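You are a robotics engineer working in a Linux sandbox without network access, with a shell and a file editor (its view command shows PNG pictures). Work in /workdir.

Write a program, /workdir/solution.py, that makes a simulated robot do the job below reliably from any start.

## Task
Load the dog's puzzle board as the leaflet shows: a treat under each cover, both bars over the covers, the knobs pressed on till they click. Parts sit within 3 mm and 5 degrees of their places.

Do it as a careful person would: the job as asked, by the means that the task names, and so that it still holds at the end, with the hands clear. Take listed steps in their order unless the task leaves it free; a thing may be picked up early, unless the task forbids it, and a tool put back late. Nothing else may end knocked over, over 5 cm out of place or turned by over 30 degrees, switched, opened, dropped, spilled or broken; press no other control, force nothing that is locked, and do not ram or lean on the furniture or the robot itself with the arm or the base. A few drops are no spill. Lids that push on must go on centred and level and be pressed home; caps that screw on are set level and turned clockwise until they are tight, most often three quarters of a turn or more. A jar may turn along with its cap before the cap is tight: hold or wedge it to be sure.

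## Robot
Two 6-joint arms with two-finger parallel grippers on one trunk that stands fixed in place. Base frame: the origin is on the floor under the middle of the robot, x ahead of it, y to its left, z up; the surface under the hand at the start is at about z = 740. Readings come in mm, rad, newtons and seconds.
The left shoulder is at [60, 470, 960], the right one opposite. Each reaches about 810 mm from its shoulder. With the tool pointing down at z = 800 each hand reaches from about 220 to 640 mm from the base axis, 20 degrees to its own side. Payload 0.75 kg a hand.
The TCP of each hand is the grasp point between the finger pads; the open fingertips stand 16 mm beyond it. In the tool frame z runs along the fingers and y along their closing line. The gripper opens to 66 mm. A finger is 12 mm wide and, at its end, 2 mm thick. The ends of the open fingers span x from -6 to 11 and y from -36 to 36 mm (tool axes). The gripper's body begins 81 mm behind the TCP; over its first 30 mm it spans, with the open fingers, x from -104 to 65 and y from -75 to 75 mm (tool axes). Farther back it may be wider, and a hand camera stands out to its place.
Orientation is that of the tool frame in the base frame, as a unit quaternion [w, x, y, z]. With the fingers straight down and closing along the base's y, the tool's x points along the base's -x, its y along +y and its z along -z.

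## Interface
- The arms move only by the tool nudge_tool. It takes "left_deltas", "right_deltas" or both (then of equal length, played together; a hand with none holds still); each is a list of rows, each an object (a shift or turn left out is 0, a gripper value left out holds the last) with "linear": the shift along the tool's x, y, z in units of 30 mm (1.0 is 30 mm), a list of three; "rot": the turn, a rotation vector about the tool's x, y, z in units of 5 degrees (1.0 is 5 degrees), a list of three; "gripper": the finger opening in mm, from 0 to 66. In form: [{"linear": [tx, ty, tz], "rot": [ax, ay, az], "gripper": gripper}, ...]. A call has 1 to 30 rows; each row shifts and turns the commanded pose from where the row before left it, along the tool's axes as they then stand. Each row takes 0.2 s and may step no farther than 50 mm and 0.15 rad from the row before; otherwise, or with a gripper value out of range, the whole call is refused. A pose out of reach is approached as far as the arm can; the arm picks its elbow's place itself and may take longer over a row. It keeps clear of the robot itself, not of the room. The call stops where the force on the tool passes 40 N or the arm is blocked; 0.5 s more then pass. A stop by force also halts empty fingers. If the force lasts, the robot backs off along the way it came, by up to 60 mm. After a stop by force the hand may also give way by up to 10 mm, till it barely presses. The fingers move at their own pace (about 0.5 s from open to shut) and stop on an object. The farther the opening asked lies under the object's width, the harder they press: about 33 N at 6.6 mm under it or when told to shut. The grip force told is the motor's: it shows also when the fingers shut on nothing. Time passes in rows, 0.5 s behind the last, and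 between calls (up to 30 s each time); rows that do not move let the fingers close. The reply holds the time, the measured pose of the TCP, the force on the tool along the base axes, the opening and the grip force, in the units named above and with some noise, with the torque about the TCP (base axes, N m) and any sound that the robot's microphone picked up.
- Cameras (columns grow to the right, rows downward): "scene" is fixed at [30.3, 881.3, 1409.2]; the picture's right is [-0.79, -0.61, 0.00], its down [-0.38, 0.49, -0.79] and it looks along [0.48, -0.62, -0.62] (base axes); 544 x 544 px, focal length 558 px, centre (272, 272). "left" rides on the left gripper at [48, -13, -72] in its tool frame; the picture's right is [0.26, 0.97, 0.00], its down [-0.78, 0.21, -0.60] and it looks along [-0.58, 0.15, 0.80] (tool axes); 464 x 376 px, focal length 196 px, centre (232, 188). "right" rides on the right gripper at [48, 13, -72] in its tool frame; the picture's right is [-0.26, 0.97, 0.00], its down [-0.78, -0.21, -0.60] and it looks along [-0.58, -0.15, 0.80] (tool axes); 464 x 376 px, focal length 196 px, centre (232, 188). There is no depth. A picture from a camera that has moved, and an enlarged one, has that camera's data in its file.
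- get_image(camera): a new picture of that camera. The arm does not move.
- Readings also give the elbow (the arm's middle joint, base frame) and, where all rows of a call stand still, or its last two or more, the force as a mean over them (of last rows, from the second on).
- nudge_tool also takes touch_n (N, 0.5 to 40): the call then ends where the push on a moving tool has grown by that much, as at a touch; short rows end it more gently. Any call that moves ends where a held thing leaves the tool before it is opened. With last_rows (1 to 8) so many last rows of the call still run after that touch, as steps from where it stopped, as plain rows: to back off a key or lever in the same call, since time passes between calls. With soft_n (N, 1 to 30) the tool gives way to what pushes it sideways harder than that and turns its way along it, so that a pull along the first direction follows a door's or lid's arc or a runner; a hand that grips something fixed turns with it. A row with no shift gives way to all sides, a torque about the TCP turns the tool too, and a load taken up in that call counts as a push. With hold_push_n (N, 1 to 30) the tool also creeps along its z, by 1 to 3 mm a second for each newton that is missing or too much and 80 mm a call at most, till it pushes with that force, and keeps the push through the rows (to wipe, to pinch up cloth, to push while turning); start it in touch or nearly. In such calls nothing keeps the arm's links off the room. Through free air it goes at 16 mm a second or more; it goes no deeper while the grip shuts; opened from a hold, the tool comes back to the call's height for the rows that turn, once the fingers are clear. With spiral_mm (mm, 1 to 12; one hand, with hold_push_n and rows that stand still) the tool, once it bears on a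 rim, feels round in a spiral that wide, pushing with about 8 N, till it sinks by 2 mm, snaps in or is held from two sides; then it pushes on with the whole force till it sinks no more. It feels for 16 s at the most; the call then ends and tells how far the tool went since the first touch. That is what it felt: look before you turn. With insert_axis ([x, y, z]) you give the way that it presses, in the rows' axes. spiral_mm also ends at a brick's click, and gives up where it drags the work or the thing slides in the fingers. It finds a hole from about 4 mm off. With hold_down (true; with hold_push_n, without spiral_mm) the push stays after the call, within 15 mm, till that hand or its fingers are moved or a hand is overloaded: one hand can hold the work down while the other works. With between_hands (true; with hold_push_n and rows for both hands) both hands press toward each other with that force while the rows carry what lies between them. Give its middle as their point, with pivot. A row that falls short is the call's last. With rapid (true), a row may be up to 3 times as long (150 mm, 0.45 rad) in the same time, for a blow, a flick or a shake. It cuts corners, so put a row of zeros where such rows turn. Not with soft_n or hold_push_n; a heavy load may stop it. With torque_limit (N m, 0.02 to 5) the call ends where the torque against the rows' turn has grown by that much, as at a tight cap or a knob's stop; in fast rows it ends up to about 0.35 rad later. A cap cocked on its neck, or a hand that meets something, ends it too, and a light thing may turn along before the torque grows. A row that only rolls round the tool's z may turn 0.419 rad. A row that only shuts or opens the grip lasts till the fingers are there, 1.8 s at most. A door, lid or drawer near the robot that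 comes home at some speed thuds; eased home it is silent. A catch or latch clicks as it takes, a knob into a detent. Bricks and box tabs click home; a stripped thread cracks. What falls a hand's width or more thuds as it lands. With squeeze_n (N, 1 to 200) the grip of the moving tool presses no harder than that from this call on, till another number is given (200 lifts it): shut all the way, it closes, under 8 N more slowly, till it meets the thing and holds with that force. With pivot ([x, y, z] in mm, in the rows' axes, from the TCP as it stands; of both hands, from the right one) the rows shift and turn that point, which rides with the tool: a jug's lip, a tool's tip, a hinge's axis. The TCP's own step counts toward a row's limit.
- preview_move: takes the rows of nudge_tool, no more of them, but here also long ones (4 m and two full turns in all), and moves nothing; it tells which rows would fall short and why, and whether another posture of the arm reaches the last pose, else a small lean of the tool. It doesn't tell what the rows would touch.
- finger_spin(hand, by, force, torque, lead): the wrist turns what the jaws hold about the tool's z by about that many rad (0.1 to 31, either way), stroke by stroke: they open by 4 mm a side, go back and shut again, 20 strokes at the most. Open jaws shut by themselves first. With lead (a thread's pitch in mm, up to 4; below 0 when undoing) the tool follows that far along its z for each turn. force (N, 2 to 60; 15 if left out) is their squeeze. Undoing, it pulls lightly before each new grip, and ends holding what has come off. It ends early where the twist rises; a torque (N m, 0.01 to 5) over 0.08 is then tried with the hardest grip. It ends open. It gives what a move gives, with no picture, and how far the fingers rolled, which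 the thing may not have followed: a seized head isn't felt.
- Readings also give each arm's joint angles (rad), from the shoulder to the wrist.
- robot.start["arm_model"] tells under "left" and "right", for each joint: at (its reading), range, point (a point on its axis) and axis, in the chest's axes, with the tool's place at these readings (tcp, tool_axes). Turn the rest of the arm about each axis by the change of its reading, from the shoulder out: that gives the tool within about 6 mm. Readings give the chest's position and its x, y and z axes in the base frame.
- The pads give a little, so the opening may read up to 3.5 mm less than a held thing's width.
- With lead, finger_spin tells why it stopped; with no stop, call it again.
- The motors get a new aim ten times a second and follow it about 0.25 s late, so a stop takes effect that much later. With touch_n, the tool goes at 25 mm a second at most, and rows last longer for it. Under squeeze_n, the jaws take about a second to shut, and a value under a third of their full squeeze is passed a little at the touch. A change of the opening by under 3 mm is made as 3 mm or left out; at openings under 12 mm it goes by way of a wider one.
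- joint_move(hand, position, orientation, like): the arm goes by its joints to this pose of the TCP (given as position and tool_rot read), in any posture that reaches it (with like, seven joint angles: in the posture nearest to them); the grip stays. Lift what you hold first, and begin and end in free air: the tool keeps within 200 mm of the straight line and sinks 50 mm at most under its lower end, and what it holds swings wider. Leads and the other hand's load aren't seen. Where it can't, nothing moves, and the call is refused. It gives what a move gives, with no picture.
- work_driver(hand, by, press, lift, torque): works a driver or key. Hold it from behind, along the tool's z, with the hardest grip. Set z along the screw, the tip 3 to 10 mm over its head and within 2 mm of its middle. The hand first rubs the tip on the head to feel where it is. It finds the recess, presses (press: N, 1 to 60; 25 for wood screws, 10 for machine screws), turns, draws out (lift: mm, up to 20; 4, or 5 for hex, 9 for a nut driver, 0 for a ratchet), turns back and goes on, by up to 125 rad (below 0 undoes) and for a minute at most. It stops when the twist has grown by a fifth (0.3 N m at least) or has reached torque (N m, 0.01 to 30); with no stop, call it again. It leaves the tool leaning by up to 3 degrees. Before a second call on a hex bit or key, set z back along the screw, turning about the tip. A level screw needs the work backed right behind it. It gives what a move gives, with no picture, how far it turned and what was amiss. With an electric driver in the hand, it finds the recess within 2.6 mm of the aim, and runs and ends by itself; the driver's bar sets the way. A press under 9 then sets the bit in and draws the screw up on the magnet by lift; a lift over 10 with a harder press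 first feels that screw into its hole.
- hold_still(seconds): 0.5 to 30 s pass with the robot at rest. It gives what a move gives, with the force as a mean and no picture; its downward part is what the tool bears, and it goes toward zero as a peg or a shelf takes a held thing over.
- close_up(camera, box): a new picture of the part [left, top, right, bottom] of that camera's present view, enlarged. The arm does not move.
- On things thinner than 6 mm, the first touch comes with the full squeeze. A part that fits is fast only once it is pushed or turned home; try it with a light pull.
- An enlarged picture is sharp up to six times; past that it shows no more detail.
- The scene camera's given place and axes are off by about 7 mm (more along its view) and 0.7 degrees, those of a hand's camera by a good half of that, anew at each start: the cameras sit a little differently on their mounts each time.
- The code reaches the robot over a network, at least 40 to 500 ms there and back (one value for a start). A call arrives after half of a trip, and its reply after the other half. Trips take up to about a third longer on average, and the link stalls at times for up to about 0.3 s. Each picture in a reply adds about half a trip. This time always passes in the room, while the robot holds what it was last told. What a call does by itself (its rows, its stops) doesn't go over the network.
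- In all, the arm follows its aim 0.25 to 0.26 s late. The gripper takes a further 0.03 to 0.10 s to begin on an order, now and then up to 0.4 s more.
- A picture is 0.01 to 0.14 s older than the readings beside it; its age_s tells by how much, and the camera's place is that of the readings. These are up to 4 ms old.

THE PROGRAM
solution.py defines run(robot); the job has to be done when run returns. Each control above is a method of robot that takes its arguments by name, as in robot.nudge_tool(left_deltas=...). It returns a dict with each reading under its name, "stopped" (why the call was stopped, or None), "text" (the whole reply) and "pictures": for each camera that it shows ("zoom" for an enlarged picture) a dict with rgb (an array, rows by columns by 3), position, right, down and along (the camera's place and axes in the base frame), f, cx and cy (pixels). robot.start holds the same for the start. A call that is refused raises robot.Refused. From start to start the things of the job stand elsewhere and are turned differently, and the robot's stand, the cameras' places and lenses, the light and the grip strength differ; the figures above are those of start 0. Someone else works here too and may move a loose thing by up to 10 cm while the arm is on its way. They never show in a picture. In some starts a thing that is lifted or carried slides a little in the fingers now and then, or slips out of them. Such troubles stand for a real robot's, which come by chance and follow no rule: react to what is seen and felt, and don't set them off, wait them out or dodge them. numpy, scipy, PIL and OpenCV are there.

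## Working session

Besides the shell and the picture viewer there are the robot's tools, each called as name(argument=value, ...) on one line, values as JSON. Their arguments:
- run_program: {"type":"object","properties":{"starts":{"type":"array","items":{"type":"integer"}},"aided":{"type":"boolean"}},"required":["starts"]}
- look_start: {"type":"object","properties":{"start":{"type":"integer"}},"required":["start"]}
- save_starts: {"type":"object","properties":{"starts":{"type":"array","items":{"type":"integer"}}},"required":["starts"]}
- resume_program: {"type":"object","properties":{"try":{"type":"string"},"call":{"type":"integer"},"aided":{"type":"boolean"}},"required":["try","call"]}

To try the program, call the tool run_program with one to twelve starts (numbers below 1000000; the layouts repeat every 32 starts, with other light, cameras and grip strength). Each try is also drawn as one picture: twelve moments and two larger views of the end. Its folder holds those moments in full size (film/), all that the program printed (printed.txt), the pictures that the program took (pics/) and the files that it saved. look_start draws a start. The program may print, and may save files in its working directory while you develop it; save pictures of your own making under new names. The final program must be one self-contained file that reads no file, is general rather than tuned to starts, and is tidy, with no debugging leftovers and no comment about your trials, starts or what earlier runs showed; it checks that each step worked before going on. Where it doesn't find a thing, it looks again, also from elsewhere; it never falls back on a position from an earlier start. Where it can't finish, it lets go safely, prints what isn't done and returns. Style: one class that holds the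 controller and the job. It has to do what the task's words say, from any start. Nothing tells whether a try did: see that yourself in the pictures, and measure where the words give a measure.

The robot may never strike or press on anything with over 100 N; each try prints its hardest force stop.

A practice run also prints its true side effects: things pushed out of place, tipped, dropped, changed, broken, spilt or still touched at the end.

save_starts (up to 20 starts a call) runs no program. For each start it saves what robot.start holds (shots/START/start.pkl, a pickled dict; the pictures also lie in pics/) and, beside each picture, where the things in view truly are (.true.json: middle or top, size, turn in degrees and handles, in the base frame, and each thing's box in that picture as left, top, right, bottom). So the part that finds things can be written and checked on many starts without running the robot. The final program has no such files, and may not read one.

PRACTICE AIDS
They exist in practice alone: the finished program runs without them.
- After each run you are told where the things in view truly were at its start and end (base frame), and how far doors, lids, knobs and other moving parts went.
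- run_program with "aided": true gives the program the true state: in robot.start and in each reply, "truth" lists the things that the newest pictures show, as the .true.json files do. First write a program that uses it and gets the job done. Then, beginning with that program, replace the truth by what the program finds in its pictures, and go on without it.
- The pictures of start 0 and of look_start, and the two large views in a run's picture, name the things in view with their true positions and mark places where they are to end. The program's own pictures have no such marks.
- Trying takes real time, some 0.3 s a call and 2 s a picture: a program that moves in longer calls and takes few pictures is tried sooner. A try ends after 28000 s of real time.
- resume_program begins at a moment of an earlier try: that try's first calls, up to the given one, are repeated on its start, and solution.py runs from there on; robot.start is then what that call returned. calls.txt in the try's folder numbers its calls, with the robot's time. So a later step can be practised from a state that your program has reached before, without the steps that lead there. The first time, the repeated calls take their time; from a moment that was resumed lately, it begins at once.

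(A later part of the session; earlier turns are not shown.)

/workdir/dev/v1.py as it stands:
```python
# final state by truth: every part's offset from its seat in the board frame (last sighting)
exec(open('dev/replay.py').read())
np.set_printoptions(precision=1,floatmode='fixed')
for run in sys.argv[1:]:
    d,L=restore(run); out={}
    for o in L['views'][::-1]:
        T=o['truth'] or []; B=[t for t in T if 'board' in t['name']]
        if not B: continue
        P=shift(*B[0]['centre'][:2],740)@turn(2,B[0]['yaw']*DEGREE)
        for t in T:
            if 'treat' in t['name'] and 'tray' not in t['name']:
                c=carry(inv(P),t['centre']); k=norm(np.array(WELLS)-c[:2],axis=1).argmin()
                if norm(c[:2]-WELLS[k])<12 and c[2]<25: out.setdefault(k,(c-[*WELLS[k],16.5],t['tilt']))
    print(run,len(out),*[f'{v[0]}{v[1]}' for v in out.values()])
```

run_program(starts=[35,37,39,41,42], aided=true)

```text
start 35: the program ran to its end; ended at 1442 s after 723 calls; force stops 0; side effects: none; picture: runs/031_start35/film.png
truly, at the start (base frame, mm): puzzle board middle [540.0, 58.0, 775.0], turned -90.0 degrees; dog treat middle [482.0, -292.0, 752.0], turned -96.0 degrees; dog treat middle [472.0, -339.0, 752.0], turned -115.0 degrees; dog treat middle [529.0, -303.0, 752.0], turned -99.0 degrees; dog treat middle [519.0, -350.0, 752.0], turned -88.0 degrees; dog treat middle [576.0, -314.0, 752.0], turned -108.0 degrees; dog treat middle [565.0, -360.0, 752.0], turned -93.0 degrees; round cover middle [593.0, 299.0, 759.0], turned -101.0 degrees; square cover middle [447.0, 362.0, 759.0], turned -115.0 degrees; triangle cover middle [543.0, 429.0, 759.0], turned 20.0 degrees; hexagon cover middle [653.0, 452.0, 759.0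], turned -150.0 degrees; oval cover middle [490.0, 562.0, 759.0], turned 169.0 degrees; pentagon cover middle [341.0, 467.0, 759.0], turned 153.0 degrees; lock bar middle [503.0, -139.0, 747.0], turned 175.0 degrees; lock bar middle [555.0, -200.0, 747.0], turned 180.0 degrees; lock knob middle [752.0, 377.0, 753.0], turned 79.0 degrees
truly, at the end (base frame, mm): puzzle board middle [378.0, 58.0, 775.0], turned -91.0 degrees; round cover middle [334.0, 164.0, 789.0], turned -136.0 degrees; square cover middle [332.0, 89.0, 789.0], turned 179.0 degrees; triangle cover middle [337.0, 13.0, 789.0], turned -91.0 degrees; hexagon cover middle [422.0, -49.0, 789.0], turned 147.0 degrees; oval cover middle [423.0, 27.0, 789.0], turned 90.0 degrees; pentagon cover middle [425.0, 100.0, 789.0], turned -163.0 degrees; lock bar middle [425.0, 63.0, 790.0], turned 89.0 degrees; lock bar middle [331.0, 54.0, 790.0], turned -91.0 degrees; lock knob middle [426.0, 173.0, 811.0], turned 0.0 degrees; lock knob middle [330.0, -57.0, 811.0], turned -111.0 degrees; treat tray middle [524.0, -326.0, 746.0], turned -103.0 degrees
Setback: the pentagon cover is not where it was.
The puzzle board is loaded.
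cpu 108 t 1441.8 fitted 16

start 37: the program ran to its end; ended at 1370 s after 698 calls; force stops 0; side effects: none; picture: runs/031_start37/film.png
truly, at the start (base frame, mm): puzzle board middle [451.0, -32.0, 775.0], turned -76.0 degrees; dog treat middle [596.0, -439.0, 752.0], turned -52.0 degrees; dog treat middle [621.0, -480.0, 752.0], turned -71.0 degrees; dog treat middle [637.0, -414.0, 752.0], turned -55.0 degrees; dog treat middle [662.0, -455.0, 752.0], turned -44.0 degrees; dog treat middle [678.0, -389.0, 752.0], turned -64.0 degrees; dog treat middle [703.0, -430.0, 752.0], turned -49.0 degrees; round cover middle [603.0, 229.0, 759.0], turned 104.0 degrees; square cover middle [479.0, 250.0, 759.0], turned 149.0 degrees; triangle cover middle [348.0, 211.0, 759.0], turned 164.0 degrees; hexagon cover middle [431.0, 401.0, 759.0], turned 142.0 degrees; oval cover middle [610.0, 396.0, 759.0], turned 175.0 degrees; pentagon cover middle [619.0, 487.0, 759.0], turned -84.0 degrees; lock bar middle [565.0, -235.0, 747.0], turned 0.0 degrees; lock bar middle [463.0, -294.0, 747.0], turned -179.0 degrees; lock knob middle [672.0, 176.0, 753.0], turned 10.0 degrees
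truly, at the end (base frame, mm): puzzle board middle [323.0, -6.0, 775.0], turned -95.0 degrees; round cover middle [288.0, 104.0, 789.0], turned 99.0 degrees; square cover middle [280.0, 29.0, 789.0], turned 85.0 degrees; triangle cover middle [269.0, -53.0, 789.0], turned 144.0 degrees; hexagon cover middle [359.0, -116.0, 789.0], turned 24.0 degrees; oval cover middle [367.0, -40.0, 789.0], turned 84.0 degrees; pentagon cover middle [374.0, 33.0, 789.0], turned -168.0 degrees; lock bar middle [370.0, -7.0, 790.0], turned 85.0 degrees; lock bar middle [277.0, -6.0, 790.0], turned -96.0 degrees; lock knob middle [267.0, -117.0, 811.0], turned -33.0 degrees; lock knob middle [380.0, 105.0, 811.0], turned 5.0 degrees
The puzzle board is loaded.
cpu 96 t 1369.6 fitted 16

start 39: the program ran to its end; ended at 1447 s after 755 calls; force stops 0; side effects: none; picture: runs/031_start39/film.png
truly, at the start (base frame, mm): puzzle board middle [465.0, -26.0, 775.0], turned 0.0 degrees; dog treat middle [607.0, -399.0, 752.0], turned -109.0 degrees; dog treat middle [586.0, -442.0, 752.0], turned -128.0 degrees; dog treat middle [650.0, -420.0, 752.0], turned -112.0 degrees; dog treat middle [629.0, -463.0, 752.0], turned -101.0 degrees; dog treat middle [693.0, -441.0, 752.0], turned -121.0 degrees; dog treat middle [672.0, -484.0, 752.0], turned -106.0 degrees; round cover middle [454.0, 149.0, 759.0], turned -130.0 degrees; square cover middle [553.0, 445.0, 759.0], turned 101.0 degrees; triangle cover middle [690.0, 241.0, 759.0], turned 176.0 degrees; hexagon cover middle [318.0, 206.0, 759.0], turned -17.0 degrees; oval cover middle [604.0, 190.0, 759.0], turned -98.0 degrees; pentagon cover middle [420.0, 416.0, 759.0], turned 161.0 degrees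; lock bar middle [494.0, -192.0, 747.0], turned -179.0 degrees; lock bar middle [427.0, -309.0, 747.0], turned -176.0 degrees; lock knob middle [509.0, 304.0, 753.0], turned -66.0 degrees
truly, at the end (base frame, mm): puzzle board middle [351.0, -7.0, 775.0], turned 2.0 degrees; round cover middle [247.0, -58.0, 789.0], turned -176.0 degrees; square cover middle [324.0, -55.0, 789.0], turned 2.0 degrees; triangle cover middle [395.0, -55.0, 789.0], turned 122.0 degrees; hexagon cover middle [456.0, 42.0, 789.0], turned 62.0 degrees; oval cover middle [379.0, 39.0, 789.0], turned -178.0 degrees; pentagon cover middle [301.0, 34.0, 789.0], turned 146.0 degrees; lock bar middle [344.0, 37.0, 790.0], turned -178.0 degrees; lock bar middle [358.0, -53.0, 790.0], turned 3.0 degrees; lock knob middle [234.0, 34.0, 811.0], turned -173.0 degrees; lock knob middle [469.0, -48.0, 811.0], turned 139.0 degrees; treat tray middle [639.0, -441.0, 746.0], turned -116.0 degrees
Setback: the triangle cover does not sit right.
Setback: the triangle cover does not sit right.
Setback: the knob is not where it was.
The puzzle board is loaded.
cpu 105 t 1446.6 fitted 16

start 41: the program ran to its end; ended at 1294 s after 731 calls; force stops 0; side effects: none; picture: runs/031_start41/film.png
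truly, at the start (base frame, mm): puzzle board middle [514.0, -34.0, 775.0], turned 10.0 degrees; dog treat middle [508.0, -472.0, 752.0], turned -97.0 degrees; dog treat middle [551.0, -420.0, 752.0], turned -81.0 degrees; dog treat middle [599.0, -415.0, 752.0], turned -90.0 degrees; dog treat middle [603.0, -463.0, 752.0], turned -75.0 degrees; round cover middle [365.0, 327.0, 759.0], turned -171.0 degrees; square cover middle [747.0, 385.0, 759.0], turned 137.0 degrees; triangle cover middle [502.0, 445.0, 759.0], turned -102.0 degrees; hexagon cover middle [644.0, 247.0, 759.0], turned 105.0 degrees; oval cover middle [587.0, 450.0, 759.0], turned 71.0 degrees; pentagon cover middle [409.0, 445.0, 759.0], turned -177.0 degrees; lock bar middle [486.0, -211.0, 747.0], turned 4.0 degrees; lock bar middle [546.0, -310.0, 747.0], turned 167.0 degrees; lock knob middle [672.0, 166.0, 753.0], turned 171.0 degrees; lock knob middle [403.0, 203.0, 753.0], turned 120.0 degrees
truly, at the end (base frame, mm): puzzle board middle [374.0, 2.0, 775.0], turned 2.0 degrees; round cover middle [270.0, -47.0, 789.0], turned 93.0 degrees; square cover middle [346.0, -45.0, 789.0], turned 92.0 degrees; triangle cover middle [417.0, -46.0, 789.0], turned 122.0 degrees; hexagon cover middle [479.0, 51.0, 789.0], turned 61.0 degrees; oval cover middle [403.0, 48.0, 789.0], turned 4.0 degrees; pentagon cover middle [325.0, 45.0, 789.0], turned 146.0 degrees; lock bar middle [380.0, -45.0, 790.0], turned 2.0 degrees; lock bar middle [368.0, 49.0, 790.0], turned -178.0 degrees; lock knob middle [491.0, -41.0, 811.0], turned 155.0 degrees; lock knob middle [257.0, 45.0, 811.0], turned 90.0 degrees; treat tray middle [553.0, -444.0, 746.0], turned -85.0 degrees
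Setback: the treat is not where it was.
The puzzle board is loaded.
cpu 156 t 1293.9 fitted 16

start 42: the program ran to its end; ended at 1100 s after 589 calls; force stops 0; side effects: none; picture: runs/031_start42/film.png
truly, at the start (base frame, mm): puzzle board middle [464.0, 16.0, 775.0], turned -161.0 degrees; dog treat middle [503.0, -365.0, 752.0], turned -101.0 degrees; dog treat middle [488.0, -410.0, 752.0], turned -120.0 degrees; dog treat middle [549.0, -379.0, 752.0], turned -104.0 degrees; dog treat middle [534.0, -425.0, 752.0], turned -93.0 degrees; dog treat middle [594.0, -394.0, 752.0], turned -113.0 degrees; dog treat middle [579.0, -440.0, 752.0], turned -98.0 degrees; round cover middle [561.0, 410.0, 759.0], turned -150.0 degrees; square cover middle [601.0, 538.0, 759.0], turned 162.0 degrees; triangle cover middle [597.0, 276.0, 759.0], turned 145.0 degrees; hexagon cover middle [474.0, 220.0, 759.0], turned 18.0 degrees; oval cover middle [702.0, 499.0, 759.0], turned -25.0 degrees; pentagon cover middle [360.0, 374.0, 759.0], turned -127.0 degrees; lock bar middle [562.0, -183.0, 747.0], turned 6.0 degrees; lock bar middle [322.0, -319.0, 747.0], turned -86.0 degrees; lock knob middle [654.0, 409.0, 753.0], turned 19.0 degrees
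truly, at the end (base frame, mm): puzzle board middle [347.0, 8.0, 775.0], turned -179.0 degrees; round cover middle [452.0, 55.0, 789.0], turned 175.0 degrees; square cover middle [376.0, 54.0, 789.0], turned 91.0 degrees; triangle cover middle [295.0, 56.0, 789.0], turned 61.0 degrees; hexagon cover middle [243.0, -41.0, 789.0], turned 1.0 degrees; oval cover middle [318.0, -39.0, 789.0], turned 1.0 degrees; pentagon cover middle [392.0, -39.0, 789.0], turned 109.0 degrees; lock bar middle [352.0, -39.0, 790.0], turned 1.0 degrees; lock bar middle [341.0, 53.0, 790.0], turned -179.0 degrees; lock knob middle [464.0, -36.0, 811.0], turned -39.0 degrees; lock knob middle [230.0, 51.0, 811.0], turned 34.0 degrees; treat tray middle [541.0, -402.0, 746.0], turned -108.0 degrees
The puzzle board is loaded.
cpu 93 t 1099.6 fitted 16
```

```bash
cd /workdir && for r in 031_start35 031_start37 031_start39 031_start41 031_start42; do echo == $r; grep -E "SETBACK|SLID|FOUND|FORGOT|SETDOWN|SEARCH|CENTRE|RESULT tri" runs/$r/log.txt | cut -c1-170; done; python3 dev/v1.py 031_start35 031_start37 031_start39 031_start41 031_start42
```

```text
== 031_start35
[206] CENTRE [30.0 46.0] [ 2.6 -1.5  0.1  0.0  0.1 -1.3]
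[330] CENTRE [-106.0  -46.0] [-2.3  1.5  0.1 -0.0 -0.0 -1.6]
   RESULT triangle cover [ 0.4 -0.4  0.3 -0.2 -1.4 -0.1] 1.00
[437] SETBACK the pentagon cover is not where it was
[437] SEARCH pentagon cover [338.7 467.9 740.4] 0
   FOUND pentagon cover (array([239.3, 486.0, 739.5]), 71, 0)
[577] SETDOWN bar
[586] SEARCH bar [ 358.5 -173.3  739.7] 0
   FOUND bar (array([ 357.5, -173.0,  740.2]), 1, 0)
== 031_start37
[225] CENTRE [-46.0  46.0] [-2.5  2.6  0.2  0.0  0.0 -0.5]
[243] CENTRE [-46.0  46.0] [-3.2  2.3  0.4 -0.0 -0.0  2.4]
[259] CENTRE [-46.0  46.0] [-4.0  1.6  0.3 -0.0 -0.0  1.9]
[277] CENTRE [-46.0  46.0] [-3.7  1.5  0.3  0.0 -0.0  6.3]
[298] CENTRE [-46.0  46.0] [ 0.5  2.3  0.2  0.0  0.0 -3.7]
[362] CENTRE [-106.0  -46.0] [-1.3 -2.6  0.3  0.0 -0.0 -0.7]
   RESULT triangle cover [-0.6 -0.1  0.8 -2.6 -1.2 -0.4] 0.98
== 031_start39
[154] CENTRE [-30.0 -46.0] [-1.0  1.1  0.3 -0.0 -0.0 -3.9]
[209] CENTRE [ 46.0 -46.0] [-1.8 -0.9  0.1 -0.0  0.0  2.2]
   RESULT triangle cover [  0.2  -5.0   6.1 -10.2  -3.0  -3.6] 0.92
[522] SETBACK the triangle cover does not sit right
   RESULT triangle cover [ 3.4  2.9  7.3  4.8 -7.3 -1.8] 0.93
[554] SETBACK the triangle cover does not sit right
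   RESULT triangle cover [ 0.4  0.5  1.2  1.5 -2.3 -0.1] 0.98
[658] SETBACK the knob is not where it was
[658] SEARCH knob [504.7 304.2 742.1] 0
   FOUND knob (array([416.8, 306.8, 742.4]), 0, 0)
== 031_start41
[123] CENTRE [-106.0  -46.0] [-1.5 -2.0  0.1  0.0 -0.0 -0.3]
[143] CENTRE [-106.0  -46.0] [ 1.4 -2.2  0.1  0.0 -0.0 -3.1]
[278] SETBACK the treat is not where it was
[278] SEARCH treat [ 674.8 -147.1  742.7] 0
[285] SEARCH treat [ 674.8 -147.1  742.7] 1
[291] SEARCH treat [ 674.8 -147.1  742.7] 2
   FOUND treat (array([ 555.8, -469.4,  742.7]), 21, 0)
[327] SETDOWN treat
[335] SEARCH treat [228.1 132.5 740.2] 0
   FOUND treat (array([228.0, 133.2, 742.2]), 82, 0)
[371] CENTRE [106.0  46.0] [-0.2  0.9  0.2  0.0 -0.0  3.3]
   RESULT triangle cover [ 0.0 -0.5  0.6 -1.2  0.0 -0.2] 1.00
== 031_start42
   RESULT triangle cover [-0.8  0.4  0.6 -0.8 -0.1 -0.0] 0.98
031_start35 6 [-0.2 -1.5  0.5]0 [-0.2  1.1  0.5]0 [ 1.2 -0.8  0.5]0 [-0.8 -0.2  0.5]0 [1.2 0.6 0.5]0 [-1.2 -1.2  0.5]0
031_start37 6 [ 0.2 -0.1  0.5]0 [0.9 0.3 0.5]0 [ 1.1 -0.1  0.5]0 [ 0.4 -0.5  0.5]0 [1.6 2.3 0.5]0 [-0.4  0.5  0.5]0
031_start39 6 [0.4 0.0 0.5]0 [ 0.2 -2.3  0.5]0 [-0.5 -1.4  0.5]0 [ 1.4 -0.7  0.5]0 [-0.4 -1.7  0.5]0 [-0.4 -2.0  0.5]0
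031_start41 6 [0.4 1.7 0.5]0 [-0.7 -2.0  0.5]0 [ 0.5 -1.4  0.5]0 [ 0.6 -1.0  0.5]0 [ 0.6 -0.7  0.5]0 [-0.6 -1.6  0.5]0
031_start42 6 [ 0.2 -0.2  0.5]0 [1.2 0.5 0.5]0 [ 0.8 -0.2  0.5]0 [-0.2  0.5  0.5]0 [0.2 0.2 0.5]0 [0.8 1.1 0.5]0
```

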